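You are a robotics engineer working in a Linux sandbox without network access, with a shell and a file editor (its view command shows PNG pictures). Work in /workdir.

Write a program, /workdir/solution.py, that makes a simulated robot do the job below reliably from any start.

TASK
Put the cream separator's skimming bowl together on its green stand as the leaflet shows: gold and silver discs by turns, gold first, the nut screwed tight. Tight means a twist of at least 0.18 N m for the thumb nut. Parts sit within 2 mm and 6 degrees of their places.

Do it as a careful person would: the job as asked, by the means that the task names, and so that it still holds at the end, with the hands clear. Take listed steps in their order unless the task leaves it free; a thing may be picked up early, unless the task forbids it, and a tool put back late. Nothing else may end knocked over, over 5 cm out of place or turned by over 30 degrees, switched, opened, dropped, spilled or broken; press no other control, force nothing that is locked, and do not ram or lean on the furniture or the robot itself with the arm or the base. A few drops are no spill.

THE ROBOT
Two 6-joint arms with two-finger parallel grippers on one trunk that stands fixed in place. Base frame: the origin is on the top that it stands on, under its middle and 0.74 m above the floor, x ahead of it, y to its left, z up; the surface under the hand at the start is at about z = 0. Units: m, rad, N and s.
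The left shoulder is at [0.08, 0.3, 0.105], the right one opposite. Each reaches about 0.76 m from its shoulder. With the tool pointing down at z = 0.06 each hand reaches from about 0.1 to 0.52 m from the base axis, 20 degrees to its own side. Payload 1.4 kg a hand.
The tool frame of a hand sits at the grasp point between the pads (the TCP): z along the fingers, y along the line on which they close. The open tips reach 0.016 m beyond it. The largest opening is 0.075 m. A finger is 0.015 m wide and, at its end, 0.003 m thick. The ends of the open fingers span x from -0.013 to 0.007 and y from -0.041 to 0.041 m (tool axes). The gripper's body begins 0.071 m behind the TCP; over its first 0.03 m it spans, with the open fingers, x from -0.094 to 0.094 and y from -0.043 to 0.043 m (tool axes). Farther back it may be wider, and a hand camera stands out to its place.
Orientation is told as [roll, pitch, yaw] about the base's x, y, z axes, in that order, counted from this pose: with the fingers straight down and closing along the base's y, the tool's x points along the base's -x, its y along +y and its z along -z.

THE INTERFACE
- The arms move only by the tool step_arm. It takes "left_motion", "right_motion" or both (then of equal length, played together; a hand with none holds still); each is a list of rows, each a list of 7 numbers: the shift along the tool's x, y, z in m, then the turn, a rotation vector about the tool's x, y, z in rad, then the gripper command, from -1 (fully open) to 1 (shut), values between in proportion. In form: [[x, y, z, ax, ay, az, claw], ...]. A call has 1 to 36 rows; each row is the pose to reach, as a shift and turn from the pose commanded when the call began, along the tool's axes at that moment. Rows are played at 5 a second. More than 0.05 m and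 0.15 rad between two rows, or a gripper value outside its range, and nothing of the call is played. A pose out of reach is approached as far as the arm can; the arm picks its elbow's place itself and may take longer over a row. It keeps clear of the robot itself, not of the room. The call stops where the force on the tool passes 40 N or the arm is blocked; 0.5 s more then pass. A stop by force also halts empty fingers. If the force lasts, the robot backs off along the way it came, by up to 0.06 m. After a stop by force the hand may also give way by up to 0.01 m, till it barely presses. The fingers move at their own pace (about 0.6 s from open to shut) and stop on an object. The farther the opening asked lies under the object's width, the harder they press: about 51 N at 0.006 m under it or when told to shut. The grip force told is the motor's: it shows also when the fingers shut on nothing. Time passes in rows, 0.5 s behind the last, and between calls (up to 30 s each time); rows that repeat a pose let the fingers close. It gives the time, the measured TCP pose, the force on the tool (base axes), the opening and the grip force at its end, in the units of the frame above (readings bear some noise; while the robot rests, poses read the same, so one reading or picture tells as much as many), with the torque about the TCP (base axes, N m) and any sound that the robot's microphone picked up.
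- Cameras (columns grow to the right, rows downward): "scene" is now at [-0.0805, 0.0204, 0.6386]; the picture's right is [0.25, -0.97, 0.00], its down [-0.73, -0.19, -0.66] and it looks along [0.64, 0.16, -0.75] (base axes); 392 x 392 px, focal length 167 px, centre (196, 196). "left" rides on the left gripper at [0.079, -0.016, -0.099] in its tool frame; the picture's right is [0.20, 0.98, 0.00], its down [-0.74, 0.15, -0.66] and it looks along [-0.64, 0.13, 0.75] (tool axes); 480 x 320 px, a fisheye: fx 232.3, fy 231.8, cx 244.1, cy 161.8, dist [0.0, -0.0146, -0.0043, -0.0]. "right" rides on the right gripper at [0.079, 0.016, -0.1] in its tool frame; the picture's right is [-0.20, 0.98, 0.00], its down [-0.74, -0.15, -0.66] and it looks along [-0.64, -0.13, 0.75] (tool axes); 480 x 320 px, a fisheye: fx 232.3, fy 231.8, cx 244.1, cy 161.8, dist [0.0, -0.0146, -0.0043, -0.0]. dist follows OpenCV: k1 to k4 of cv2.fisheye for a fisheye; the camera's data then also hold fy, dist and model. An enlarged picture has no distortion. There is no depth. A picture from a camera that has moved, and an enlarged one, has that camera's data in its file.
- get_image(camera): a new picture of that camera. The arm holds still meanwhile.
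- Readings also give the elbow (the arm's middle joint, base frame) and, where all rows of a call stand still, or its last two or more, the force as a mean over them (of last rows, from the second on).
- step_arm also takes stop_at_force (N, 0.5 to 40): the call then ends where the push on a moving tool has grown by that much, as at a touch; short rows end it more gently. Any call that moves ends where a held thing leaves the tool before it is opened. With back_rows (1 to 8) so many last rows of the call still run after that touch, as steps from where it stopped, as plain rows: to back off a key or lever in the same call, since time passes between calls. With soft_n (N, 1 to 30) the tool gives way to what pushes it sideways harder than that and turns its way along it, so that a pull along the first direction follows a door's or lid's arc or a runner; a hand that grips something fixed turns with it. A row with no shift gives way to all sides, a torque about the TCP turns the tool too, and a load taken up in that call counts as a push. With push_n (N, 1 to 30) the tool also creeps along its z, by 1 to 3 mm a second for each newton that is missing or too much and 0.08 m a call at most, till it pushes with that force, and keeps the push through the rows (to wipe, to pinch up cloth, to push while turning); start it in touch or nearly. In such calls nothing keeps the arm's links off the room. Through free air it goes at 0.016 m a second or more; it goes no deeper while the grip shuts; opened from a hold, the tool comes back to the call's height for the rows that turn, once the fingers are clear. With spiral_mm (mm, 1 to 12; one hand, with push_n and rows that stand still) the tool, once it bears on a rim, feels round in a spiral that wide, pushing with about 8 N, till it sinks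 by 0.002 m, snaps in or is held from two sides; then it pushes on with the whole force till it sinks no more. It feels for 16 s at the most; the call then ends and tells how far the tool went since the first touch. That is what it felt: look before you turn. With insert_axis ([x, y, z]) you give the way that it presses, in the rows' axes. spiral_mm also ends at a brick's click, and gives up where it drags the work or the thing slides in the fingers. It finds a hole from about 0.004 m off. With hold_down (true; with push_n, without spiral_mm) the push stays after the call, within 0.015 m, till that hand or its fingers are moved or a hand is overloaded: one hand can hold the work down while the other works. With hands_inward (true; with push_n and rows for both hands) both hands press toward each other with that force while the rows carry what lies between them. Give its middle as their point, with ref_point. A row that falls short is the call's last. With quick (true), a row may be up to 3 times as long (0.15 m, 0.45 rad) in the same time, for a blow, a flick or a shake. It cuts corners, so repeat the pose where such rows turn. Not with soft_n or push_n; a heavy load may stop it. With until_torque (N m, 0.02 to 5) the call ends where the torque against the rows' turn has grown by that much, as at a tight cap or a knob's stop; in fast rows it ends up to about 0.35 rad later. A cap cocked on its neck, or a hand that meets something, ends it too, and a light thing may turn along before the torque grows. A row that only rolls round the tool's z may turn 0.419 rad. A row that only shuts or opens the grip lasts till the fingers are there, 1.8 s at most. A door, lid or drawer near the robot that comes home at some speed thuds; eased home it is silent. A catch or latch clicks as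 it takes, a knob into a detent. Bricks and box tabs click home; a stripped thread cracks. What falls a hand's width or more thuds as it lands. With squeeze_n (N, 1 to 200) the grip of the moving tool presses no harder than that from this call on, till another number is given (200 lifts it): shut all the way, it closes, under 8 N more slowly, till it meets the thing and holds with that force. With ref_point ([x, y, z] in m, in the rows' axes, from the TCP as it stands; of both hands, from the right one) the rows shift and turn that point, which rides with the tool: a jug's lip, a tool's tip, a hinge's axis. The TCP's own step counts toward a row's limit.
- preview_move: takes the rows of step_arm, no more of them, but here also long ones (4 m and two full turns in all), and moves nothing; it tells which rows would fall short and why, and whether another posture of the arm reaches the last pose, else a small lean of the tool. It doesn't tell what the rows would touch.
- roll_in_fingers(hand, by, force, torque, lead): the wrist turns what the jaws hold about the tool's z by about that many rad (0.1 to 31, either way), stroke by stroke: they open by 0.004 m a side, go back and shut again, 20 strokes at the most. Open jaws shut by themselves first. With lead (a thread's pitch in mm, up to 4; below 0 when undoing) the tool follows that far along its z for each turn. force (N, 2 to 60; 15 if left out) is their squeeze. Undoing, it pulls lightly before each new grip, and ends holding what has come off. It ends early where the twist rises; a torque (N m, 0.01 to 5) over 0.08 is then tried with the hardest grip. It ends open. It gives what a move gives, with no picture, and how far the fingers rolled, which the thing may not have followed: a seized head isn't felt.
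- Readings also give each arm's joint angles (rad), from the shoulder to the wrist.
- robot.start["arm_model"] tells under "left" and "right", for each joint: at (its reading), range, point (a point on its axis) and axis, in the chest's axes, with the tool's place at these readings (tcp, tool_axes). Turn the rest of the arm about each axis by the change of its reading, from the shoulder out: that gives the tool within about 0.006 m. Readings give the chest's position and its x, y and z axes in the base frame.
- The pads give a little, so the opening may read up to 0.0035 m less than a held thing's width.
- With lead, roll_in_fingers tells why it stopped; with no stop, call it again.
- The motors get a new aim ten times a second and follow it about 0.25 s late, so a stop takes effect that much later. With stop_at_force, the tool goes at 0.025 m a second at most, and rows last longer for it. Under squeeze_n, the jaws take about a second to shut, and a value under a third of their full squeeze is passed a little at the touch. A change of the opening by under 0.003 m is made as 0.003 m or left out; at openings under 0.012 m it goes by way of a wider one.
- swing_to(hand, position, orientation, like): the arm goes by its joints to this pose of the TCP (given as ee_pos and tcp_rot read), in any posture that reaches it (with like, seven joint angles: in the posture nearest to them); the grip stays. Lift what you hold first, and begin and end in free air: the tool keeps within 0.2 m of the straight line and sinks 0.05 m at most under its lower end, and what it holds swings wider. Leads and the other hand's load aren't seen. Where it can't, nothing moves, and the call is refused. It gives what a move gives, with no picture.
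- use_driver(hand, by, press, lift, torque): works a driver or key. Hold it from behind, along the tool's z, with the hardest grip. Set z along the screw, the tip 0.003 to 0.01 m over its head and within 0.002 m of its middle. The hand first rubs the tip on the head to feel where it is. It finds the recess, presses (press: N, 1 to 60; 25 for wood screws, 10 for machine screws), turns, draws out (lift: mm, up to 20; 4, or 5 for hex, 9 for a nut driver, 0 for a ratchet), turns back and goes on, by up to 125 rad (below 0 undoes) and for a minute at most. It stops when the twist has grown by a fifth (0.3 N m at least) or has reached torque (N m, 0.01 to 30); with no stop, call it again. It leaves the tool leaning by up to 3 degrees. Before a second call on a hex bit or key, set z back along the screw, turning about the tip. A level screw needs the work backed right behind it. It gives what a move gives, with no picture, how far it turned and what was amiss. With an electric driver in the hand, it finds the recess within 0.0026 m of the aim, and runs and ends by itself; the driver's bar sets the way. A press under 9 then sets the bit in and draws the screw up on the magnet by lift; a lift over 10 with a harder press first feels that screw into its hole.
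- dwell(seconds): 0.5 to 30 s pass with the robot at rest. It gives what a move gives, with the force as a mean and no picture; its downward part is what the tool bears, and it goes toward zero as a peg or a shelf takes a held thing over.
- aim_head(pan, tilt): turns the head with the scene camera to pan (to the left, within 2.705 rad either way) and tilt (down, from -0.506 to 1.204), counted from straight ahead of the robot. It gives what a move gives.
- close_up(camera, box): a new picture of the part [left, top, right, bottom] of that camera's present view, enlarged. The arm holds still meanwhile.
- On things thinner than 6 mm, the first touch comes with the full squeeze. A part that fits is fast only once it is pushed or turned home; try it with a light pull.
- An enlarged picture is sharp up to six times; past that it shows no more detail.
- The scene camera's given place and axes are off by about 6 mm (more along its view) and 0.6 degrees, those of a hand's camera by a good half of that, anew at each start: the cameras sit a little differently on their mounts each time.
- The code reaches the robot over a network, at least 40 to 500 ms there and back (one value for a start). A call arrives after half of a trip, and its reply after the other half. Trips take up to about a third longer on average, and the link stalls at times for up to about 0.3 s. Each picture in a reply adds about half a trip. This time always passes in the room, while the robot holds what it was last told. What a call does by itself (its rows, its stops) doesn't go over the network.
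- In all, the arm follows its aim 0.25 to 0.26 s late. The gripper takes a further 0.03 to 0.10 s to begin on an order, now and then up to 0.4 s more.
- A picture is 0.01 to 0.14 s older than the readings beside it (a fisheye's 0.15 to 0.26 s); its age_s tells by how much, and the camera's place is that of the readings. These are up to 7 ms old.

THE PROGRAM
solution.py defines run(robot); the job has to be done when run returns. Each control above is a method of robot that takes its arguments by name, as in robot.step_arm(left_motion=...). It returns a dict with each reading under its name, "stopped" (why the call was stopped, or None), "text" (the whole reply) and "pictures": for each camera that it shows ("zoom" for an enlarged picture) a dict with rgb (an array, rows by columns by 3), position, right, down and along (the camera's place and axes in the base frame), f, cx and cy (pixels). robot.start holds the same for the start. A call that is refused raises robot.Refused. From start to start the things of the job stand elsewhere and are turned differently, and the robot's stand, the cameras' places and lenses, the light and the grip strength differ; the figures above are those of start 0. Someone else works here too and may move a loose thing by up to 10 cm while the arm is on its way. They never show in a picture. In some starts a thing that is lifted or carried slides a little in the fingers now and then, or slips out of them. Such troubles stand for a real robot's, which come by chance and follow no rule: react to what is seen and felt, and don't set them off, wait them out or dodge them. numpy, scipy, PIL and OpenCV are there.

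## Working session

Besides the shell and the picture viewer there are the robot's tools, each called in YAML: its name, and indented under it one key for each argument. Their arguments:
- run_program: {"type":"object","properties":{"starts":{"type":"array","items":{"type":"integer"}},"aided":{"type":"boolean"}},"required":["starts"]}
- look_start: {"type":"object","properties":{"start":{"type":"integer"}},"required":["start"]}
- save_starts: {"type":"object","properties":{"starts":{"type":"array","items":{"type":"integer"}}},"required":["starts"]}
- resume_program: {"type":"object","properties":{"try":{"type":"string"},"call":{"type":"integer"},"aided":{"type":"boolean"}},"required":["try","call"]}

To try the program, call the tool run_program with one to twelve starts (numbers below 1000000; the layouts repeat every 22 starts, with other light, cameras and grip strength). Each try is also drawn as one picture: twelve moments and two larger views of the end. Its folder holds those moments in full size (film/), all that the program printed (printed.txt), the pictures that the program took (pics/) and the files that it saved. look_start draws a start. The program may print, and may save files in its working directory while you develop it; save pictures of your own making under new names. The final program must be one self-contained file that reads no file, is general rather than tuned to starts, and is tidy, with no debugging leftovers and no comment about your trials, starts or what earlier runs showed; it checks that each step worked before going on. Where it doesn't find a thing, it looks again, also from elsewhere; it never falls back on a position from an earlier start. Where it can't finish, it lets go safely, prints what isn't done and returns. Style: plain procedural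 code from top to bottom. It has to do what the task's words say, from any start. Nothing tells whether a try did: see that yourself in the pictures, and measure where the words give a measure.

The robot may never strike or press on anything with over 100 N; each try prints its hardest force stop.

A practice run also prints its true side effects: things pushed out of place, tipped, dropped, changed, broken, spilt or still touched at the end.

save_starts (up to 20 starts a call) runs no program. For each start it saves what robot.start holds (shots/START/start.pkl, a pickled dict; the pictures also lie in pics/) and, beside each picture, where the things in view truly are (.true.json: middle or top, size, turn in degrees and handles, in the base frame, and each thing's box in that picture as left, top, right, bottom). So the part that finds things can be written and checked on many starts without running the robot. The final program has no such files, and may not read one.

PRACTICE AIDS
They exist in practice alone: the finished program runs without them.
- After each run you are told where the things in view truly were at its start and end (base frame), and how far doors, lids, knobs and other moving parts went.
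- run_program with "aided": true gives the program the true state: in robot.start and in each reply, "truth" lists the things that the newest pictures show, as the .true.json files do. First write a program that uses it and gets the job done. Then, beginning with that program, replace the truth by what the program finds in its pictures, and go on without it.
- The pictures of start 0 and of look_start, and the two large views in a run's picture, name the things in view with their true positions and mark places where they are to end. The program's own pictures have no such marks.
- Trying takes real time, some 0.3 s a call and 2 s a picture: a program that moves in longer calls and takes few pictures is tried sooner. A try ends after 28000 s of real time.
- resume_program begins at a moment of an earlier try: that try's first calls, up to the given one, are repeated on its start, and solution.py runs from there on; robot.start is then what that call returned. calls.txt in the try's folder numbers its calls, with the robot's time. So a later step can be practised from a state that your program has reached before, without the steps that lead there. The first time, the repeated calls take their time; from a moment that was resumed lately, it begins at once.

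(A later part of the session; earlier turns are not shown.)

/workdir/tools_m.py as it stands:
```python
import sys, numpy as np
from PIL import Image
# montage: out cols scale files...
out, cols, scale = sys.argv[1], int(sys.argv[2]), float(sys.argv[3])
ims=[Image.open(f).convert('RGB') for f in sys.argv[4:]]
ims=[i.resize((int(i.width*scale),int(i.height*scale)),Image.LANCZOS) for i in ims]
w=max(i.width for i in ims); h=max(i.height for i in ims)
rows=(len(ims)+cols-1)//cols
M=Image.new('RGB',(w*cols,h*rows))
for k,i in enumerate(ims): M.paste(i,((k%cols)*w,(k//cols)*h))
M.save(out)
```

View /workdir/tmp/a.png

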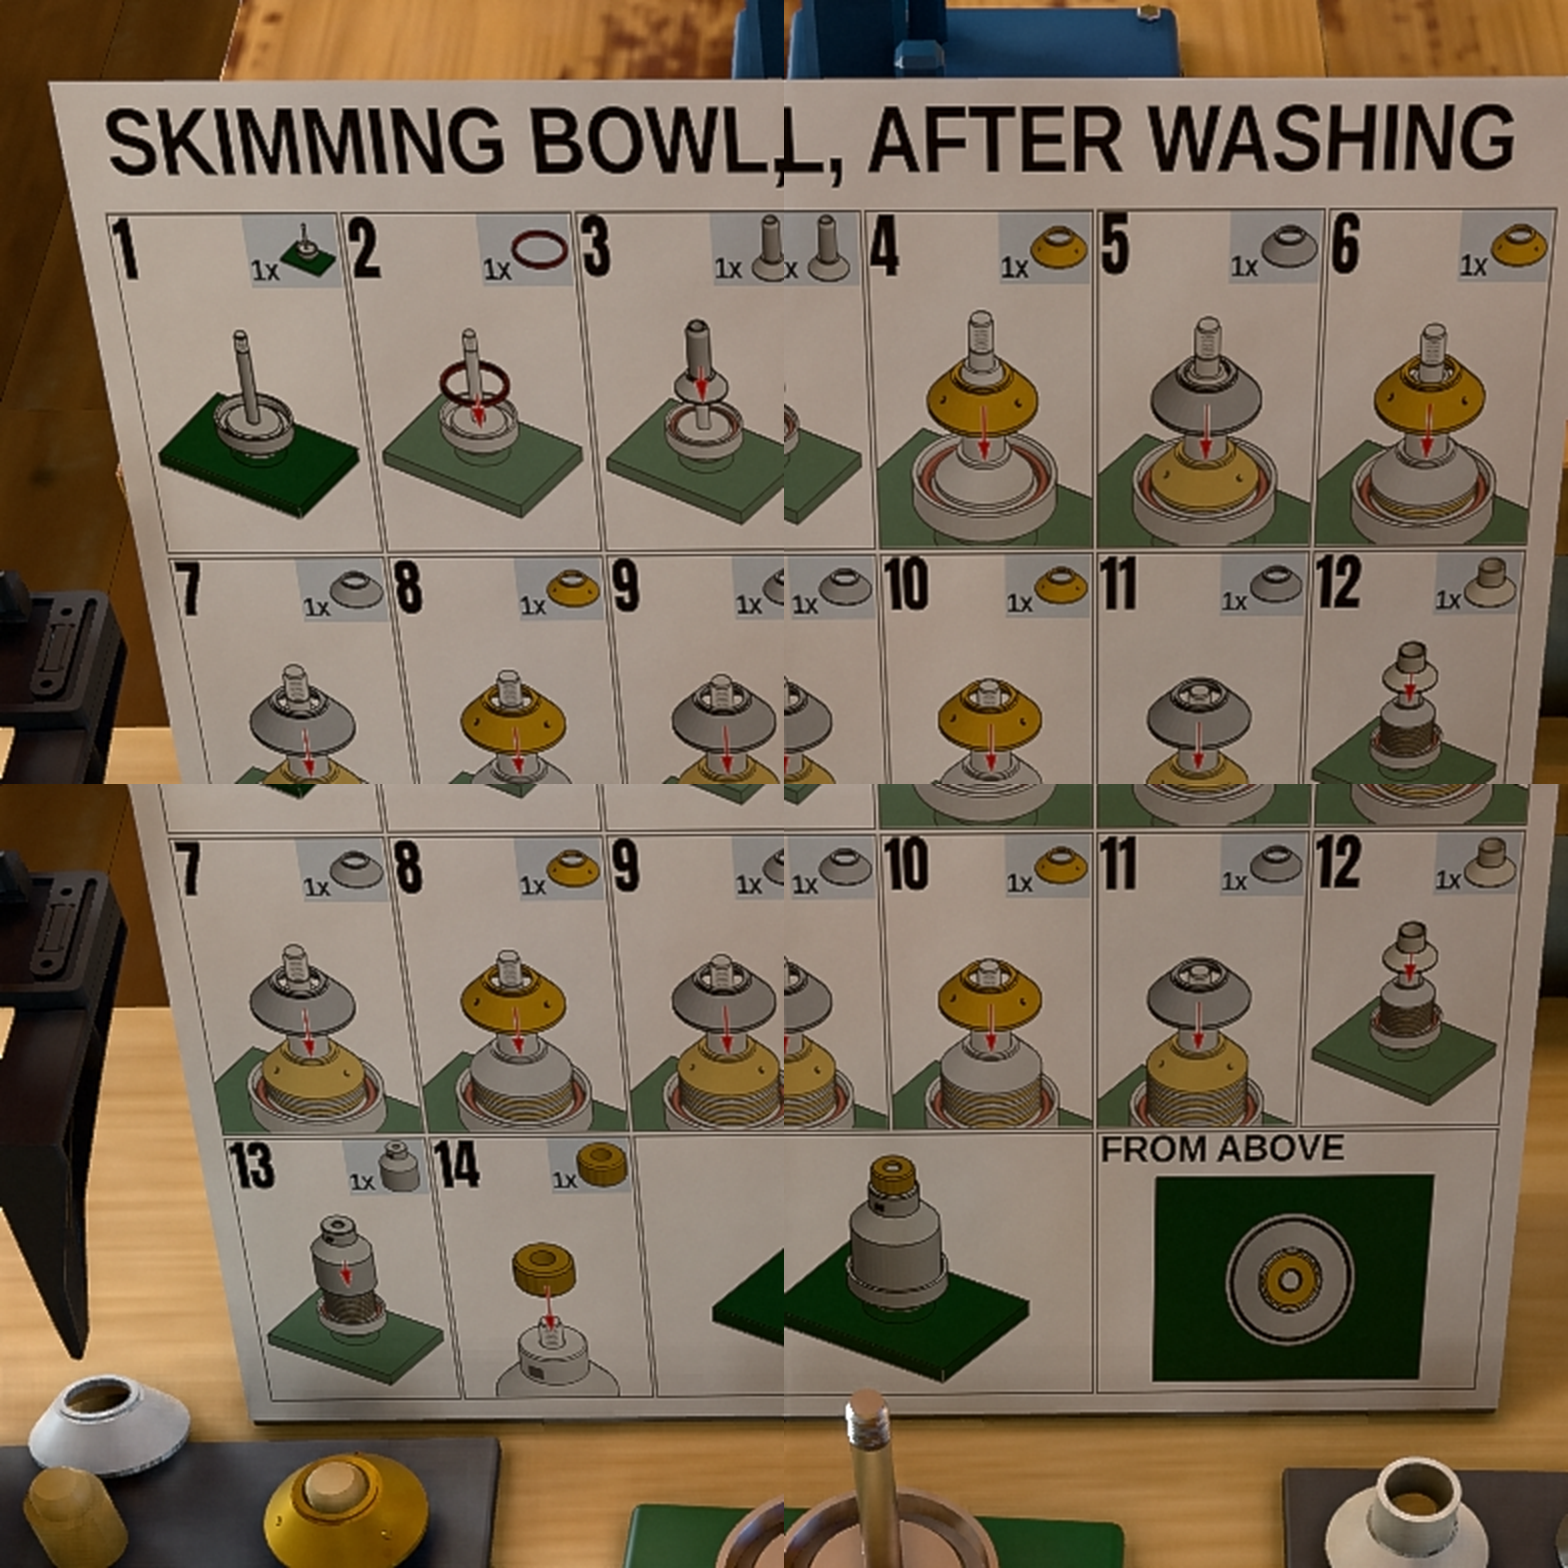

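View /workdir/tmp/b.png

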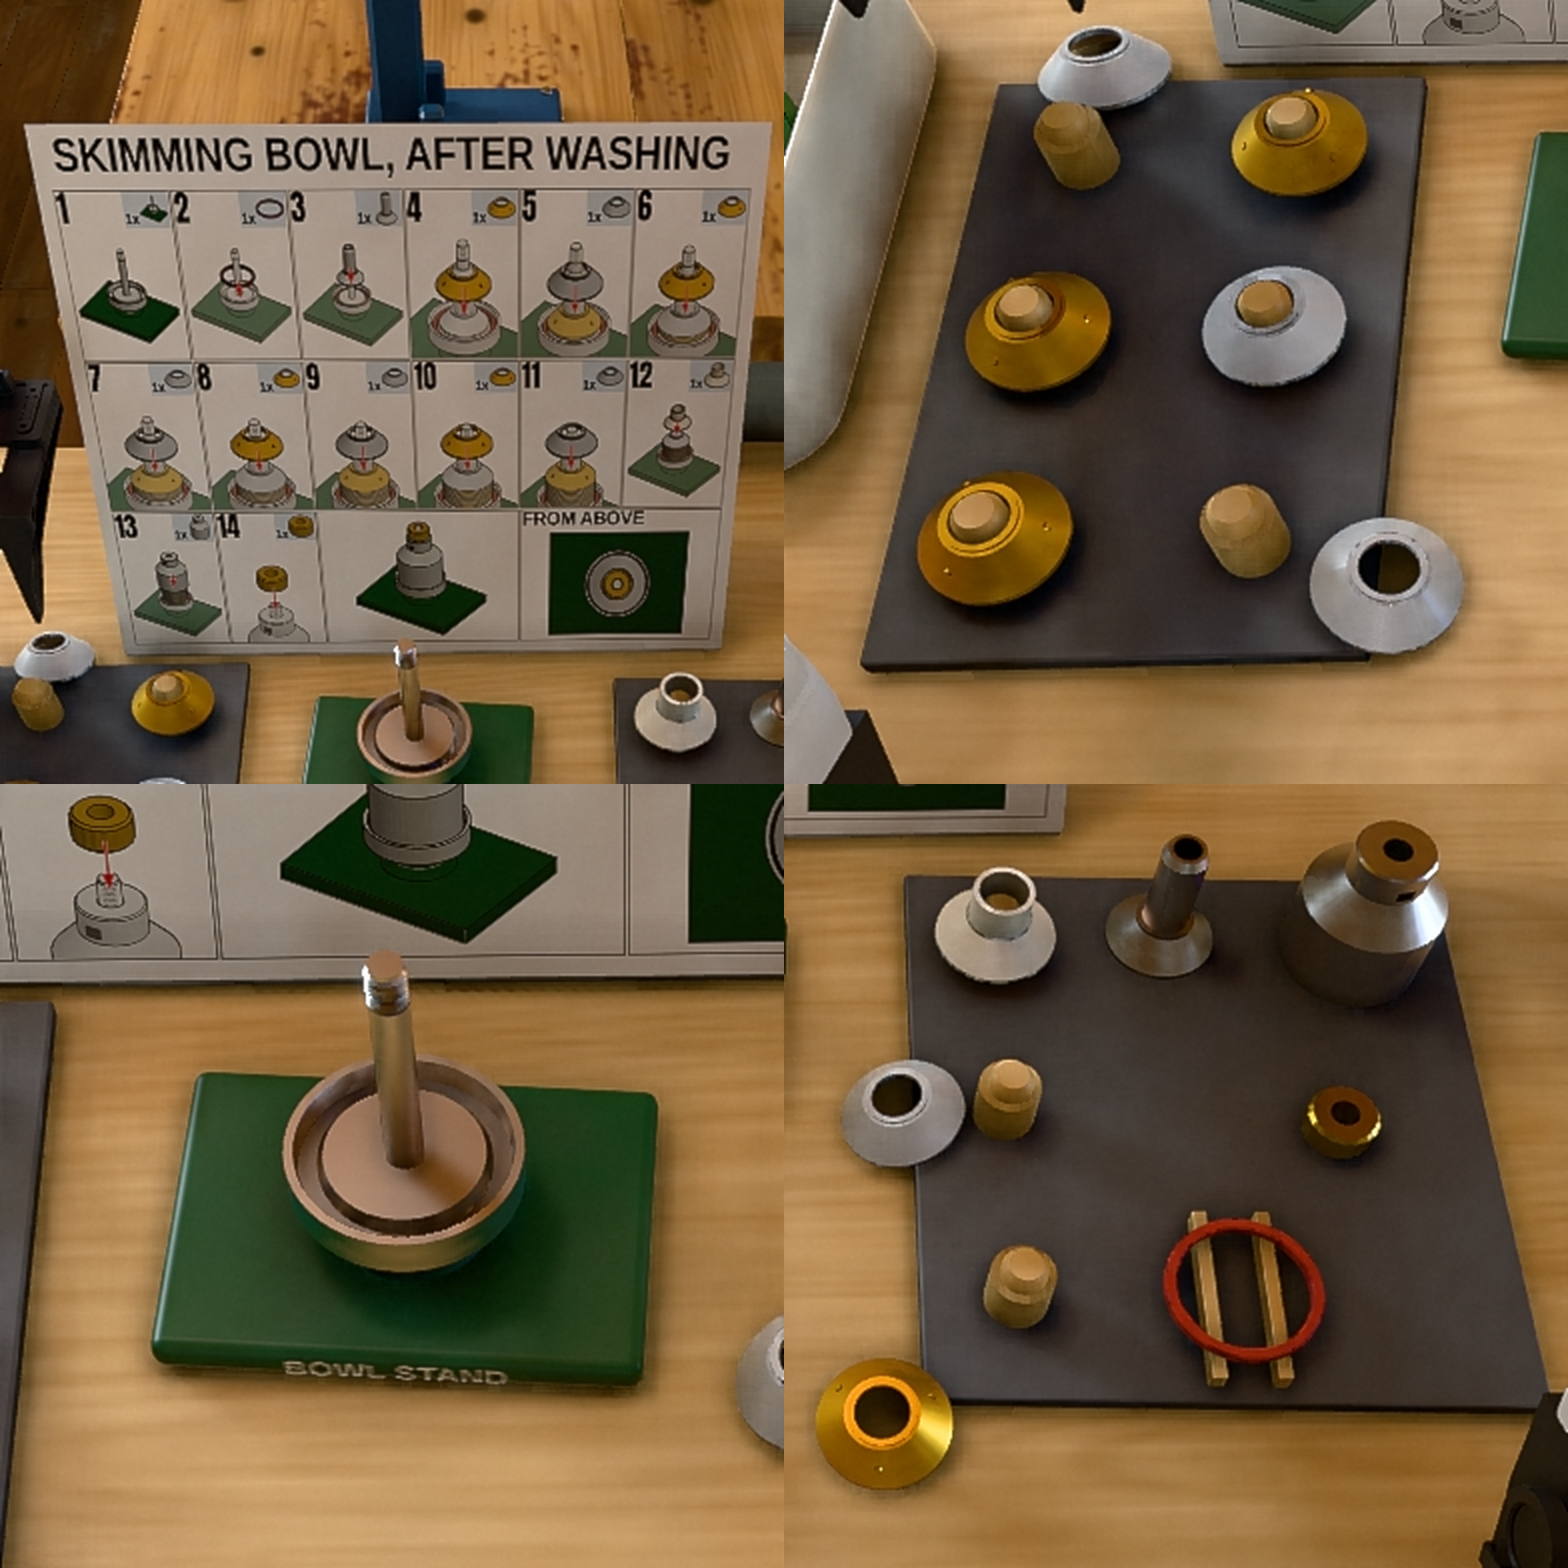

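```bash
cd /workdir; python3 - <<'E'
import json,pickle
for s in range(20):
    t=json.load(open(f'shots/{s}/pics/000_scene.true.json'))['things']
    d=pickle.load(open(f'shots/{s}/start.pkl','rb'))
    print('---',s,d['head pan, tilt'],d['pictures']['scene']['position'],d['pictures']['scene']['f'], d['left_ee_pos'],d['right_ee_pos'])
    for o in t:
        if s<4 or o['name'] in('bowl stand','rubber ring','disc board','hood board','bowl hood','thumb nut','distributor') or o['tilt']:
            print('  ',o['name'],o['centre'],o['size'],o['yaw'],o['tilt'],o['foot_top_z'])
E
```

```text
--- 0 [0.25, 0.848] [-0.0805  0.0204  0.6386] 167.4 [0.3998, 0.2967, 0.1249] [0.3989, -0.297, 0.1309]
   bowl stand [0.441, 0.136, 0.061] [0.15, 0.11, 0.121] -84.0 0 [0.0, 0.121]
   rubber ring [0.287, -0.114, 0.02] [0.064, 0.062, 0.005] -90.0 0 [0.017, 0.022]
   distributor [0.39, -0.106, 0.037] [0.049, 0.049, 0.058] -19.0 0 [0.008, 0.066]
   studded disc [0.231, 0.397, 0.016] [0.054, 0.054, 0.016] -144.0 0 [0.008, 0.024]
   plain disc [0.346, 0.261, 0.016] [0.054, 0.054, 0.016] 175.0 0 [0.008, 0.024]
   studded disc [0.446, 0.295, 0.026] [0.054, 0.054, 0.016] -15.0 0 [0.018, 0.034]
   plain disc [0.247, 0.262, 0.015] [0.054, 0.054, 0.016] 30.0 15 [-0.003, 0.032]
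   studded disc [0.222, -0.036, 0.012] [0.054, 0.054, 0.016] -107.0 10 [-0.001, 0.026]
   plain disc [0.453, 0.385, 0.026] [0.054, 0.054, 0.016] 105.0 0 [0.018, 0.034]
   studded disc [0.364, 0.393, 0.026] [0.054, 0.054, 0.016] 145.0 0 [0.018, 0.034]
   plain disc [0.377, -0.024, 0.026] [0.054, 0.054, 0.016] -170.0 0 [0.018, 0.034]
   dividing disc [0.467, -0.024, 0.033] [0.054, 0.054, 0.03] -90.0 0 [0.018, 0.048]
   bowl hood [0.474, -0.199, 0.042] [0.063, 0.063, 0.067] 169.0 0 [0.008, 0.075]
   thumb nut [0.303, -0.196, 0.015] [0.03, 0.03, 0.014] 149.0 0 [0.008, 0.022]
   disc board [0.36, 0.348, 0.019] [0.18, 0.27, 0.038] -95.0 0 [0.0, 0.038]
   hood board [0.377, -0.11, 0.019] [0.25, 0.27, 0.038] -90.0 0 [0.0, 0.038]
--- 1 [-0.017, 1.084] [-0.0931 -0.0012  0.6209] 201.8 [0.3997, 0.2966, 0.13] [0.3999, -0.2968, 0.1304]
   bowl stand [0.37, 0.042, 0.061] [0.15, 0.11, 0.121] -94.0 0 [0.0, 0.121]
   rubber ring [0.215, -0.213, 0.02] [0.064, 0.062, 0.005] -92.0 0 [0.017, 0.022]
   distributor [0.405, -0.207, 0.037] [0.049, 0.049, 0.058] 120.0 0 [0.008, 0.066]
   studded disc [0.235, 0.294, 0.026] [0.054, 0.054, 0.016] -90.0 0 [0.018, 0.034]
   plain disc [0.326, 0.205, 0.026] [0.054, 0.054, 0.016] -50.0 0 [0.018, 0.034]
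   studded disc [0.416, 0.206, 0.026] [0.054, 0.054, 0.016] -10.0 0 [0.018, 0.034]
   plain disc [0.219, 0.152, 0.014] [0.054, 0.054, 0.016] -20.0 15 [-0.002, 0.031]
   studded disc [0.165, -0.066, 0.012] [0.054, 0.054, 0.016] 172.0 9 [-0.002, 0.025]
   plain disc [0.466, 0.296, 0.015] [0.054, 0.054, 0.016] 180.0 15 [0.0, 0.029]
   studded disc [0.325, 0.295, 0.026] [0.054, 0.054, 0.016] 150.0 0 [0.018, 0.034]
   plain disc [0.31, -0.081, 0.014] [0.054, 0.054, 0.016] 174.0 15 [0.0, 0.029]
   dividing disc [0.398, -0.129, 0.033] [0.054, 0.054, 0.03] -92.0 0 [0.018, 0.048]
   bowl hood [0.395, -0.292, 0.042] [0.063, 0.063, 0.067] -79.0 0 [0.008, 0.075]
   thumb nut [0.298, -0.269, 0.015] [0.03, 0.03, 0.014] 179.0 0 [0.008, 0.022]
   disc board [0.326, 0.25, 0.019] [0.18, 0.27, 0.038] -90.0 0 [0.0, 0.038]
   hood board [0.305, -0.212, 0.019] [0.25, 0.27, 0.038] -92.0 0 [0.0, 0.038]
--- 2 [0.082, 0.826] [-0.0769  0.0068  0.6405] 189.3 [0.3995, 0.2968, 0.1302] [0.3999, -0.297, 0.1305]
   bowl stand [0.403, 0.051, 0.061] [0.15, 0.11, 0.121] 101.0 0 [0.0, 0.121]
   rubber ring [0.287, -0.214, 0.02] [0.064, 0.062, 0.005] -90.0 0 [0.017, 0.022]
   distributor [0.382, -0.214, 0.037] [0.049, 0.049, 0.058] -90.0 0 [0.008, 0.066]
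   studded disc [0.249, 0.324, 0.016] [0.054, 0.054, 0.016] 110.0 0 [0.008, 0.024]
   plain disc [0.376, 0.217, 0.026] [0.054, 0.054, 0.016] -50.0 0 [0.018, 0.034]
   studded disc [0.466, 0.217, 0.026] [0.054, 0.054, 0.016] -10.0 0 [0.018, 0.034]
   plain disc [0.286, 0.216, 0.026] [0.054, 0.054, 0.016] 30.0 0 [0.018, 0.034]
   studded disc [0.224, -0.17, 0.013] [0.054, 0.054, 0.016] -117.0 11 [-0.002, 0.027]
   plain disc [0.465, 0.307, 0.026] [0.054, 0.054, 0.016] 110.0 0 [0.018, 0.034]
   studded disc [0.375, 0.307, 0.026] [0.054, 0.054, 0.016] 150.0 0 [0.018, 0.034]
   plain disc [0.377, -0.124, 0.026] [0.054, 0.054, 0.016] -170.0 0 [0.018, 0.034]
   dividing disc [0.474, -0.077, 0.022] [0.054, 0.054, 0.03] -159.0 15 [-0.002, 0.045]
   bowl hood [0.48, -0.293, 0.042] [0.063, 0.063, 0.067] 33.0 0 [0.008, 0.075]
   thumb nut [0.312, -0.273, 0.015] [0.03, 0.03, 0.014] 91.0 0 [0.008, 0.022]
   disc board [0.375, 0.262, 0.019] [0.18, 0.27, 0.038] -90.0 0 [0.0, 0.038]
   hood board [0.377, -0.21, 0.019] [0.25, 0.27, 0.038] -90.0 0 [0.0, 0.038]
--- 3 [-0.068, 1.014] [-0.0883 -0.0048  0.6258] 161.5 [0.3992, 0.2963, 0.13] [0.3996, -0.2969, 0.1307]
   bowl stand [0.42, 0.065, 0.061] [0.15, 0.11, 0.121] -98.0 0 [0.0, 0.121]
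   rubber ring [0.287, -0.214, 0.02] [0.064, 0.062, 0.005] -90.0 0 [0.017, 0.022]
   distributor [0.286, -0.048, 0.029] [0.049, 0.049, 0.058] -54.0 0 [0.0, 0.058]
   studded disc [0.243, 0.318, 0.016] [0.054, 0.054, 0.016] -93.0 0 [0.008, 0.024]
   plain disc [0.377, 0.213, 0.026] [0.054, 0.054, 0.016] -50.0 0 [0.018, 0.034]
   studded disc [0.467, 0.213, 0.026] [0.054, 0.054, 0.016] -10.0 0 [0.018, 0.034]
   plain disc [0.287, 0.213, 0.026] [0.054, 0.054, 0.016] 30.0 0 [0.018, 0.034]
   studded disc [0.221, -0.142, 0.012] [0.054, 0.054, 0.016] 30.0 10 [-0.002, 0.026]
   plain disc [0.504, 0.317, 0.016] [0.054, 0.054, 0.016] 40.0 0 [0.008, 0.024]
   studded disc [0.377, 0.303, 0.026] [0.054, 0.054, 0.016] 150.0 0 [0.018, 0.034]
   plain disc [0.377, -0.124, 0.026] [0.054, 0.054, 0.016] -170.0 0 [0.018, 0.034]
   dividing disc [0.474, -0.187, 0.023] [0.054, 0.054, 0.03] -86.0 0 [0.008, 0.038]
   bowl hood [0.493, -0.353, 0.038] [0.063, 0.063, 0.067] 65.0 9 [-0.002, 0.078]
   thumb nut [0.401, -0.29, 0.015] [0.03, 0.03, 0.014] -1.0 0 [0.008, 0.022]
   disc board [0.377, 0.258, 0.019] [0.18, 0.27, 0.038] -90.0 0 [0.0, 0.038]
   hood board [0.377, -0.21, 0.019] [0.25, 0.27, 0.038] -90.0 0 [0.0, 0.038]
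--- 4 [0.016, 1.037] [-0.0896  0.0011  0.6243] 163.5 [0.3991, 0.2962, 0.13] [0.4001, -0.2964, 0.1308]
   bowl stand [0.357, 0.035, 0.061] [0.15, 0.11, 0.121] -143.0 0 [0.0, 0.121]
   rubber ring [0.287, -0.214, 0.02] [0.064, 0.062, 0.005] -90.0 0 [0.017, 0.022]
   distributor [0.423, -0.206, 0.037] [0.049, 0.049, 0.058] 165.0 0 [0.008, 0.066]
   studded disc [0.22, -0.124, 0.012] [0.054, 0.054, 0.016] 138.0 10 [-0.002, 0.026]
   bowl hood [0.474, -0.321, 0.042] [0.063, 0.063, 0.067] 62.0 0 [0.008, 0.075]
   thumb nut [0.347, -0.295, 0.015] [0.03, 0.03, 0.014] -90.0 0 [0.008, 0.022]
   disc board [0.365, 0.252, 0.019] [0.18, 0.27, 0.038] -96.0 0 [0.0, 0.038]
   hood board [0.377, -0.21, 0.019] [0.25, 0.27, 0.038] -90.0 0 [0.0, 0.038]
--- 5 [0.023, 0.798] [-0.0751  0.0018  0.6429] 164.2 [0.3994, 0.2963, 0.1298] [0.3994, -0.2965, 0.1307]
   bowl stand [0.385, 0.03, 0.061] [0.15, 0.11, 0.121] 139.0 0 [0.0, 0.121]
   rubber ring [0.287, -0.214, 0.02] [0.064, 0.062, 0.005] -90.0 0 [0.017, 0.022]
   distributor [0.382, -0.214, 0.037] [0.049, 0.049, 0.058] -90.0 0 [0.008, 0.066]
   studded disc [0.226, -0.097, 0.012] [0.054, 0.054, 0.016] -157.0 10 [-0.002, 0.026]
   bowl hood [0.423, -0.3, 0.042] [0.063, 0.063, 0.067] -57.0 0 [0.008, 0.075]
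   thumb nut [0.347, -0.295, 0.015] [0.03, 0.03, 0.014] -90.0 0 [0.008, 0.022]
   disc board [0.377, 0.258, 0.019] [0.18, 0.27, 0.038] -90.0 0 [0.0, 0.038]
   hood board [0.377, -0.21, 0.019] [0.25, 0.27, 0.038] -90.0 0 [0.0, 0.038]
--- 6 [0.065, 0.972] [-0.0855  0.0049  0.6289] 165.3 [0.3991, 0.2966, 0.1192] [0.3996, -0.2964, 0.1308]
   bowl stand [0.415, 0.027, 0.061] [0.15, 0.11, 0.121] -73.0 0 [0.0, 0.121]
   rubber ring [0.269, -0.223, 0.02] [0.064, 0.062, 0.005] -86.0 0 [0.017, 0.022]
   distributor [0.358, -0.224, 0.037] [0.049, 0.049, 0.058] 2.0 0 [0.008, 0.066]
   studded disc [0.228, -0.088, 0.013] [0.054, 0.054, 0.016] 91.0 11 [-0.002, 0.027]
   bowl hood [0.487, -0.275, 0.042] [0.063, 0.063, 0.067] 33.0 0 [0.008, 0.075]
   thumb nut [0.315, -0.297, 0.015] [0.03, 0.03, 0.014] -75.0 0 [0.008, 0.022]
   disc board [0.377, 0.258, 0.019] [0.18, 0.27, 0.038] -90.0 0 [0.0, 0.038]
   hood board [0.359, -0.212, 0.019] [0.25, 0.27, 0.038] -86.0 0 [0.0, 0.038]
--- 7 [0.089, 0.946] [-0.0839  0.0068  0.631 ] 174.7 [0.3991, 0.2965, 0.1328] [0.3992, -0.2969, 0.1307]
   bowl stand [0.422, 0.079, 0.061] [0.15, 0.11, 0.121] -103.0 0 [0.0, 0.121]
   rubber ring [0.265, -0.175, 0.02] [0.064, 0.062, 0.005] -89.0 0 [0.017, 0.022]
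   distributor [0.462, -0.174, 0.037] [0.049, 0.049, 0.058] -109.0 0 [0.008, 0.066]
   studded disc [0.225, 0.363, 0.014] [0.054, 0.054, 0.016] -128.0 14 [-0.002, 0.03]
   plain disc [0.284, 0.188, 0.012] [0.054, 0.054, 0.016] 26.0 10 [-0.001, 0.026]
   studded disc [0.22, -0.029, 0.012] [0.054, 0.054, 0.016] -147.0 9 [-0.001, 0.025]
   bowl hood [0.241, -0.271, 0.042] [0.063, 0.063, 0.067] 15.0 0 [0.008, 0.075]
   thumb nut [0.356, -0.243, 0.015] [0.03, 0.03, 0.014] 132.0 0 [0.008, 0.022]
   disc board [0.365, 0.303, 0.019] [0.18, 0.27, 0.038] -86.0 0 [0.0, 0.038]
   hood board [0.355, -0.17, 0.019] [0.25, 0.27, 0.038] -89.0 0 [0.0, 0.038]
--- 8 [0.024, 0.972] [-0.0853  0.0018  0.629 ] 193.0 [0.3997, 0.2967, 0.1102] [0.3999, -0.2971, 0.1305]
   bowl stand [0.381, 0.042, 0.061] [0.15, 0.11, 0.121] -110.0 0 [0.0, 0.121]
   rubber ring [0.287, -0.205, 0.02] [0.064, 0.062, 0.005] -90.0 0 [0.017, 0.022]
   distributor [0.382, -0.205, 0.037] [0.049, 0.049, 0.058] -90.0 0 [0.008, 0.066]
   studded disc [0.222, 0.309, 0.014] [0.054, 0.054, 0.016] 117.0 14 [-0.003, 0.03]
   studded disc [0.219, -0.086, 0.012] [0.054, 0.054, 0.016] -52.0 9 [-0.002, 0.026]
   bowl hood [0.474, -0.314, 0.042] [0.063, 0.063, 0.067] 111.0 0 [0.008, 0.075]
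   thumb nut [0.347, -0.286, 0.015] [0.03, 0.03, 0.014] -90.0 0 [0.008, 0.022]
   disc board [0.361, 0.25, 0.019] [0.18, 0.27, 0.038] -85.0 0 [0.0, 0.038]
   hood board [0.377, -0.201, 0.019] [0.25, 0.27, 0.038] -90.0 0 [0.0, 0.038]
--- 9 [0.007, 0.873] [-7.920e-02  5.000e-04  6.367e-01] 156.3 [0.3994, 0.297, 0.1319] [0.3993, -0.2968, 0.1307]
   bowl stand [0.434, 0.023, 0.061] [0.15, 0.11, 0.121] -100.0 0 [0.0, 0.121]
   rubber ring [0.287, -0.214, 0.02] [0.064, 0.062, 0.005] -90.0 0 [0.017, 0.022]
   distributor [0.328, -0.124, 0.037] [0.049, 0.049, 0.058] -75.0 0 [0.008, 0.066]
   bowl hood [0.508, -0.227, 0.042] [0.063, 0.063, 0.067] 68.0 0 [0.008, 0.075]
   thumb nut [0.347, -0.295, 0.015] [0.03, 0.03, 0.014] -90.0 0 [0.008, 0.022]
   disc board [0.377, 0.258, 0.019] [0.18, 0.27, 0.038] -90.0 0 [0.0, 0.038]
   hood board [0.377, -0.21, 0.019] [0.25, 0.27, 0.038] -90.0 0 [0.0, 0.038]
--- 10 [0.009, 0.976] [-0.0855  0.0007  0.6287] 160.4 [0.3995, 0.2969, 0.1308] [0.3994, -0.297, 0.1309]
   bowl stand [0.413, 0.052, 0.061] [0.15, 0.11, 0.121] 70.0 0 [0.0, 0.121]
   rubber ring [0.257, -0.207, 0.02] [0.064, 0.062, 0.005] -87.0 0 [0.017, 0.022]
   distributor [0.352, -0.202, 0.037] [0.049, 0.049, 0.058] -87.0 0 [0.008, 0.066]
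   studded disc [0.196, -0.086, 0.012] [0.054, 0.054, 0.016] 112.0 10 [-0.002, 0.026]
   bowl hood [0.406, -0.303, 0.042] [0.063, 0.063, 0.067] -119.0 0 [0.008, 0.075]
   thumb nut [0.321, -0.285, 0.015] [0.03, 0.03, 0.014] -87.0 0 [0.008, 0.022]
   disc board [0.361, 0.257, 0.019] [0.18, 0.27, 0.038] -87.0 0 [0.0, 0.038]
   hood board [0.346, -0.198, 0.019] [0.25, 0.27, 0.038] -87.0 0 [0.0, 0.038]
--- 11 [0.033, 0.913] [-0.0817  0.0027  0.6334] 182.9 [0.3998, 0.2964, 0.1303] [0.3999, -0.297, 0.1308]
   bowl stand [0.407, 0.027, 0.061] [0.15, 0.11, 0.121] 81.0 0 [0.0, 0.121]
   rubber ring [0.287, -0.214, 0.02] [0.064, 0.062, 0.005] -90.0 0 [0.017, 0.022]
   distributor [0.382, -0.214, 0.037] [0.049, 0.049, 0.058] -90.0 0 [0.008, 0.066]
   bowl hood [0.487, -0.309, 0.042] [0.063, 0.063, 0.067] 133.0 0 [0.008, 0.075]
   thumb nut [0.319, -0.298, 0.015] [0.03, 0.03, 0.014] 80.0 0 [0.008, 0.022]
   disc board [0.358, 0.262, 0.019] [0.18, 0.27, 0.038] -91.0 0 [0.0, 0.038]
   hood board [0.377, -0.21, 0.019] [0.25, 0.27, 0.038] -90.0 0 [0.0, 0.038]
--- 12 [0.147, 0.911] [-0.0823  0.0114  0.6336] 147.6 [0.3993, 0.2966, 0.1305] [0.3994, -0.2966, 0.1311]
   bowl stand [0.392, 0.014, 0.061] [0.15, 0.11, 0.121] -23.0 0 [0.0, 0.121]
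   rubber ring [0.287, -0.214, 0.02] [0.064, 0.062, 0.005] -90.0 0 [0.017, 0.022]
   distributor [0.382, -0.214, 0.037] [0.049, 0.049, 0.058] -90.0 0 [0.008, 0.066]
   studded disc [0.243, 0.332, 0.014] [0.054, 0.054, 0.016] -5.0 14 [-0.002, 0.03]
   bowl hood [0.495, -0.234, 0.042] [0.063, 0.063, 0.067] 140.0 0 [0.008, 0.075]
   thumb nut [0.329, -0.286, 0.015] [0.03, 0.03, 0.014] -147.0 0 [0.008, 0.022]
   disc board [0.371, 0.26, 0.019] [0.18, 0.27, 0.038] -90.0 0 [0.0, 0.038]
   hood board [0.377, -0.21, 0.019] [0.25, 0.27, 0.038] -90.0 0 [0.0, 0.038]
--- 13 [-0.044, 0.752] [-0.073  -0.0038  0.6467] 151.8 [0.3996, 0.2962, 0.1244] [0.3974, -0.2968, 0.1315]
   bowl stand [0.413, 0.029, 0.061] [0.15, 0.11, 0.121] 113.0 0 [0.0, 0.121]
   rubber ring [0.287, -0.214, 0.02] [0.064, 0.062, 0.005] -90.0 0 [0.017, 0.022]
   distributor [0.382, -0.214, 0.037] [0.049, 0.049, 0.058] -90.0 0 [0.008, 0.066]
   studded disc [0.266, -0.066, 0.012] [0.054, 0.054, 0.016] -70.0 10 [-0.001, 0.026]
   bowl hood [0.521, -0.236, 0.04] [0.063, 0.063, 0.067] -28.0 14 [-0.003, 0.083]
   thumb nut [0.376, -0.286, 0.015] [0.03, 0.03, 0.014] -160.0 0 [0.008, 0.022]
   disc board [0.364, 0.253, 0.019] [0.18, 0.27, 0.038] -93.0 0 [0.0, 0.038]
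   hood board [0.377, -0.21, 0.019] [0.25, 0.27, 0.038] -90.0 0 [0.0, 0.038]
--- 14 [-0.021, 0.935] [-0.0831 -0.0016  0.6316] 158.2 [0.3993, 0.2968, 0.1171] [0.3997, -0.2974, 0.1307]
   bowl stand [0.426, 0.028, 0.061] [0.15, 0.11, 0.121] 72.0 0 [0.0, 0.121]
   rubber ring [0.242, -0.212, 0.02] [0.064, 0.062, 0.005] -94.0 0 [0.017, 0.022]
   distributor [0.342, -0.205, 0.037] [0.049, 0.049, 0.058] 88.0 0 [0.008, 0.066]
   studded disc [0.177, -0.207, 0.012] [0.054, 0.054, 0.016] -85.0 10 [-0.001, 0.026]
   bowl hood [0.411, -0.259, 0.042] [0.063, 0.063, 0.067] -88.0 0 [0.008, 0.075]
   thumb nut [0.296, -0.297, 0.015] [0.03, 0.03, 0.014] -94.0 0 [0.008, 0.022]
   disc board [0.366, 0.259, 0.019] [0.18, 0.27, 0.038] -89.0 0 [0.0, 0.038]
   hood board [0.332, -0.214, 0.019] [0.25, 0.27, 0.038] -94.0 0 [0.0, 0.038]
--- 15 [0.03, 1.044] [-0.0901  0.0021  0.6238] 199.5 [0.3998, 0.2962, 0.1299] [0.3998, -0.2971, 0.1306]
   bowl stand [0.38, 0.044, 0.061] [0.15, 0.11, 0.121] 104.0 0 [0.0, 0.121]
   rubber ring [0.273, -0.198, 0.02] [0.064, 0.062, 0.005] -88.0 0 [0.017, 0.022]
   distributor [0.368, -0.195, 0.037] [0.049, 0.049, 0.058] -88.0 0 [0.008, 0.066]
   studded disc [0.21, -0.119, 0.013] [0.054, 0.054, 0.016] 23.0 11 [-0.002, 0.027]
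   plain disc [0.528, 0.301, 0.013] [0.054, 0.054, 0.016] 35.0 11 [-0.002, 0.028]
   bowl hood [0.511, -0.298, 0.038] [0.063, 0.063, 0.067] 63.0 10 [0.0, 0.077]
   thumb nut [0.371, -0.271, 0.015] [0.03, 0.03, 0.014] -168.0 0 [0.008, 0.022]
   disc board [0.377, 0.258, 0.019] [0.18, 0.27, 0.038] -90.0 0 [0.0, 0.038]
   hood board [0.363, -0.191, 0.019] [0.25, 0.27, 0.038] -88.0 0 [0.0, 0.038]
--- 16 [0.117, 1.016] [-0.0887  0.0084  0.6257] 191.6 [0.3993, 0.2966, 0.1235] [0.3994, -0.2971, 0.1308]
   bowl stand [0.415, 0.071, 0.061] [0.15, 0.11, 0.121] -85.0 0 [0.0, 0.121]
   rubber ring [0.287, -0.164, 0.02] [0.064, 0.062, 0.005] -90.0 0 [0.017, 0.022]
   distributor [0.382, -0.164, 0.037] [0.049, 0.049, 0.058] -90.0 0 [0.008, 0.066]
   plain disc [0.366, 0.209, 0.014] [0.054, 0.054, 0.016] 94.0 13 [0.0, 0.028]
   bowl hood [0.476, -0.19, 0.042] [0.063, 0.063, 0.067] -126.0 0 [0.008, 0.075]
   thumb nut [0.303, -0.246, 0.015] [0.03, 0.03, 0.014] 105.0 0 [0.008, 0.022]
   disc board [0.368, 0.308, 0.019] [0.18, 0.27, 0.038] -91.0 0 [0.0, 0.038]
   hood board [0.377, -0.16, 0.019] [0.25, 0.27, 0.038] -90.0 0 [0.0, 0.038]
--- 17 [0.037, 0.869] [-0.0791  0.003   0.6368] 173.6 [0.3996, 0.2967, 0.1304] [0.3995, -0.2969, 0.1306]
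   bowl stand [0.437, 0.076, 0.061] [0.15, 0.11, 0.121] -87.0 0 [0.0, 0.121]
   rubber ring [0.287, -0.164, 0.02] [0.064, 0.062, 0.005] -90.0 0 [0.017, 0.022]
   distributor [0.397, -0.176, 0.037] [0.049, 0.049, 0.058] 112.0 0 [0.008, 0.066]
   plain disc [0.266, 0.21, 0.014] [0.054, 0.054, 0.016] -145.0 13 [-0.003, 0.03]
   bowl hood [0.491, -0.249, 0.042] [0.063, 0.063, 0.067] 9.0 0 [0.008, 0.075]
   thumb nut [0.347, -0.245, 0.015] [0.03, 0.03, 0.014] -90.0 0 [0.008, 0.022]
   disc board [0.377, 0.308, 0.019] [0.18, 0.27, 0.038] -90.0 0 [0.0, 0.038]
   hood board [0.377, -0.16, 0.019] [0.25, 0.27, 0.038] -90.0 0 [0.0, 0.038]
--- 18 [0.075, 1.063] [-0.0918  0.0051  0.6223] 187.3 [0.3973, 0.2963, 0.1314] [0.4, -0.2964, 0.1306]
   bowl stand [0.407, 0.045, 0.061] [0.15, 0.11, 0.121] -89.0 0 [0.0, 0.121]
   rubber ring [0.287, -0.214, 0.02] [0.064, 0.062, 0.005] -90.0 0 [0.017, 0.022]
   distributor [0.388, -0.194, 0.037] [0.049, 0.049, 0.058] -2.0 0 [0.008, 0.066]
   studded disc [0.457, 0.16, 0.014] [0.054, 0.054, 0.016] -90.0 13 [0.0, 0.027]
   bowl hood [0.509, -0.277, 0.042] [0.063, 0.063, 0.067] 159.0 0 [0.008, 0.075]
   thumb nut [0.382, -0.274, 0.015] [0.03, 0.03, 0.014] -23.0 0 [0.008, 0.022]
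   disc board [0.369, 0.26, 0.019] [0.18, 0.27, 0.038] -90.0 0 [0.0, 0.038]
   hood board [0.377, -0.21, 0.019] [0.25, 0.27, 0.038] -90.0 0 [0.0, 0.038]
--- 19 [-0.098, 0.976] [-0.0859 -0.0072  0.6286] 164.5 [0.3998, 0.2962, 0.1302] [0.3998, -0.2972, 0.1309]
   bowl stand [0.399, 0.026, 0.061] [0.15, 0.11, 0.121] 17.0 0 [0.0, 0.121]
   rubber ring [0.277, -0.207, 0.02] [0.064, 0.062, 0.005] -87.0 0 [0.017, 0.022]
   distributor [0.423, -0.208, 0.037] [0.049, 0.049, 0.058] -145.0 0 [0.008, 0.066]
   studded disc [0.211, -0.206, 0.012] [0.054, 0.054, 0.016] -151.0 10 [-0.002, 0.026]
   plain disc [0.339, -0.208, 0.02] [0.054, 0.054, 0.016] 163.0 10 [0.006, 0.034]
   bowl hood [0.254, -0.324, 0.039] [0.063, 0.063, 0.067] -24.0 12 [-0.001, 0.08]
   thumb nut [0.353, -0.254, 0.015] [0.03, 0.03, 0.014] -63.0 0 [0.008, 0.022]
   disc board [0.377, 0.258, 0.019] [0.18, 0.27, 0.038] -90.0 0 [0.0, 0.038]
   hood board [0.367, -0.199, 0.019] [0.25, 0.27, 0.038] -87.0 0 [0.0, 0.038]
```

View /workdir/runs/003_start1/film.png

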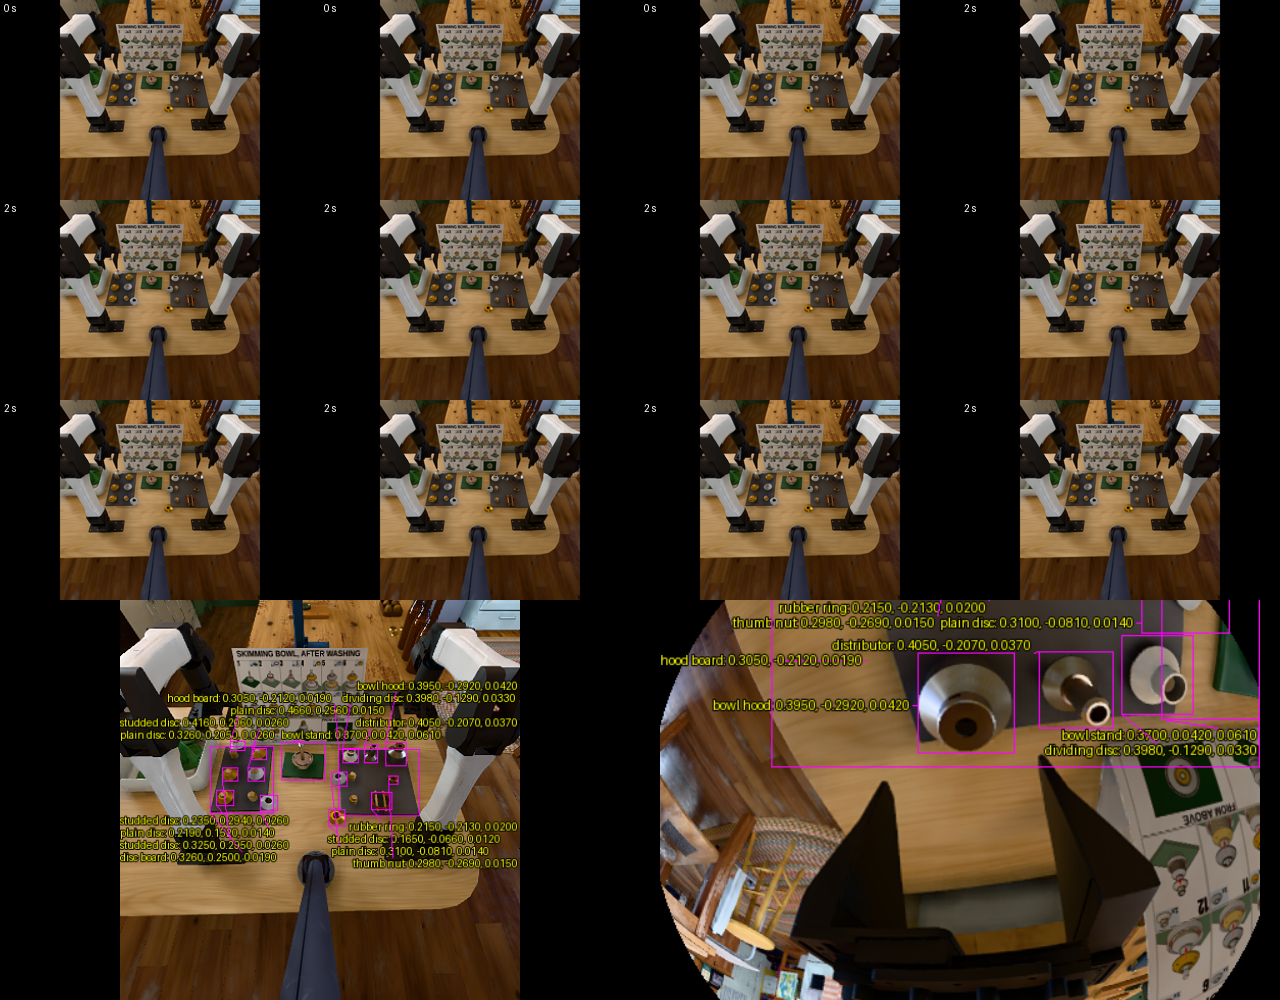

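```bash
cd /workdir; cat > kin.py <<'E'
import numpy as np, pickle
from scipy.spatial.transform import Rotation as Rot
from scipy.optimize import least_squares
R0=np.diag([-1.,1,-1])
def rv(v): return Rot.from_rotvec(v).as_matrix()
def fk(m,q,chest=np.array([0,0,.105])):
    R=np.eye(3);t=np.zeros(3)
    for i in range(7):
        a=np.array(m['axis'][i])
        if not a.any(): continue
        p=np.array(m['point'][i]);Ri=rv(a/np.linalg.norm(a)*(q[i]-m['at'][i]))
        t=t+R@(p-Ri@p);R=R@Ri
    return R@np.array(m['tcp'])+t+chest, R@np.array(m['tool_axes']).T
def ik(m,p,R,q0=None):
    idx=[0,1,3,4,5,6]
    lo=np.array(m['range'])[idx,0];hi=np.array(m['range'])[idx,1]
    def full(x):
        q=np.zeros(7);q[idx]=x;return q
    def f(x):
        pp,RR=fk(m,full(x));return np.r_[pp-p,0.2*Rot.from_matrix(RR@R.T).as_rotvec()]
    x0=np.array(m['at'] if q0 is None else q0)[idx]
    s=least_squares(f,np.clip(x0,lo+1e-3,hi-1e-3),bounds=(lo,hi))
    return full(s.x),np.linalg.norm(s.fun)
def pose(yaw,lean,roll=0):
    return rv([0,0,yaw])@rv([0,-lean,0])@R0@rv([0,0,roll])
E
python3 - <<'E'
from kin import *
d=pickle.load(open('shots/0/start.pkl','rb'))
M=d['arm_model']
for hand,sy in(('left',.3),('right',-.3)):
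  for xy in [(0.441,0.136),(0.37,0.042),(0.434,0.023),(0.392,0.014),(0.357,0.035)]:
    yaw=np.arctan2(xy[1]-sy,xy[0]-.06)
    out=[]
    for z in (0.05,0.115,0.15,0.19):
        for lean in range(0,70,2):
            q,e=ik(M[hand],np.array([*xy,z]),pose(yaw,np.radians(lean)))
            if e<3e-4: break
        out.append(lean)
    o2=[]
    for roll in (1.0,1.5,2.0):
        for lean in range(0,70,2):
            q,e=ik(M[hand],np.array([*xy,.115]),pose(yaw,np.radians(lean),roll))
            if e<3e-4: break
        o2.append(lean)
    print(hand,xy,'r=%.3f'%np.hypot(xy[1]-sy,xy[0]-.06),'min lean',out,'rolled',o2)
E
```

```text
left (0.441, 0.136) r=0.415 min lean [0, 4, 8, 16] rolled [0, 0, 0]
left (0.37, 0.042) r=0.403 min lean [0, 2, 8, 14] rolled [0, 0, 0]
left (0.434, 0.023) r=0.465 min lean [4, 12, 16, 22] rolled [8, 4, 2]
left (0.392, 0.014) r=0.438 min lean [0, 6, 12, 18] rolled [4, 2, 0]
left (0.357, 0.035) r=0.398 min lean [0, 2, 6, 14] rolled [0, 0, 0]
right (0.441, 0.136) r=0.579 min lean [28, 36, 40, 44] rolled [30, 26, 20]
right (0.37, 0.042) r=0.462 min lean [2, 10, 16, 22] rolled [8, 4, 2]
right (0.434, 0.023) r=0.494 min lean [10, 16, 22, 28] rolled [12, 10, 6]
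right (0.392, 0.014) r=0.457 min lean [2, 10, 14, 22] rolled [6, 4, 0]
right (0.357, 0.035) r=0.448 min lean [0, 8, 14, 20] rolled [6, 2, 0]
```

```bash
cd /workdir
python3 - <<'E'
from PIL import Image
M=Image.new('RGB',(4*480,3*330))
for k,s in enumerate([0,2,3,4,5,7,9,12,13,14,16,19]):
    im=Image.open(f'shots/{s}/pics/000_scene.png').crop((76,105,316,270)).resize((480,330),Image.LANCZOS)
    M.paste(im,((k%4)*480,(k//4)*330))
M.save('tmp/a.png')
E
```

```text
(no output)
```

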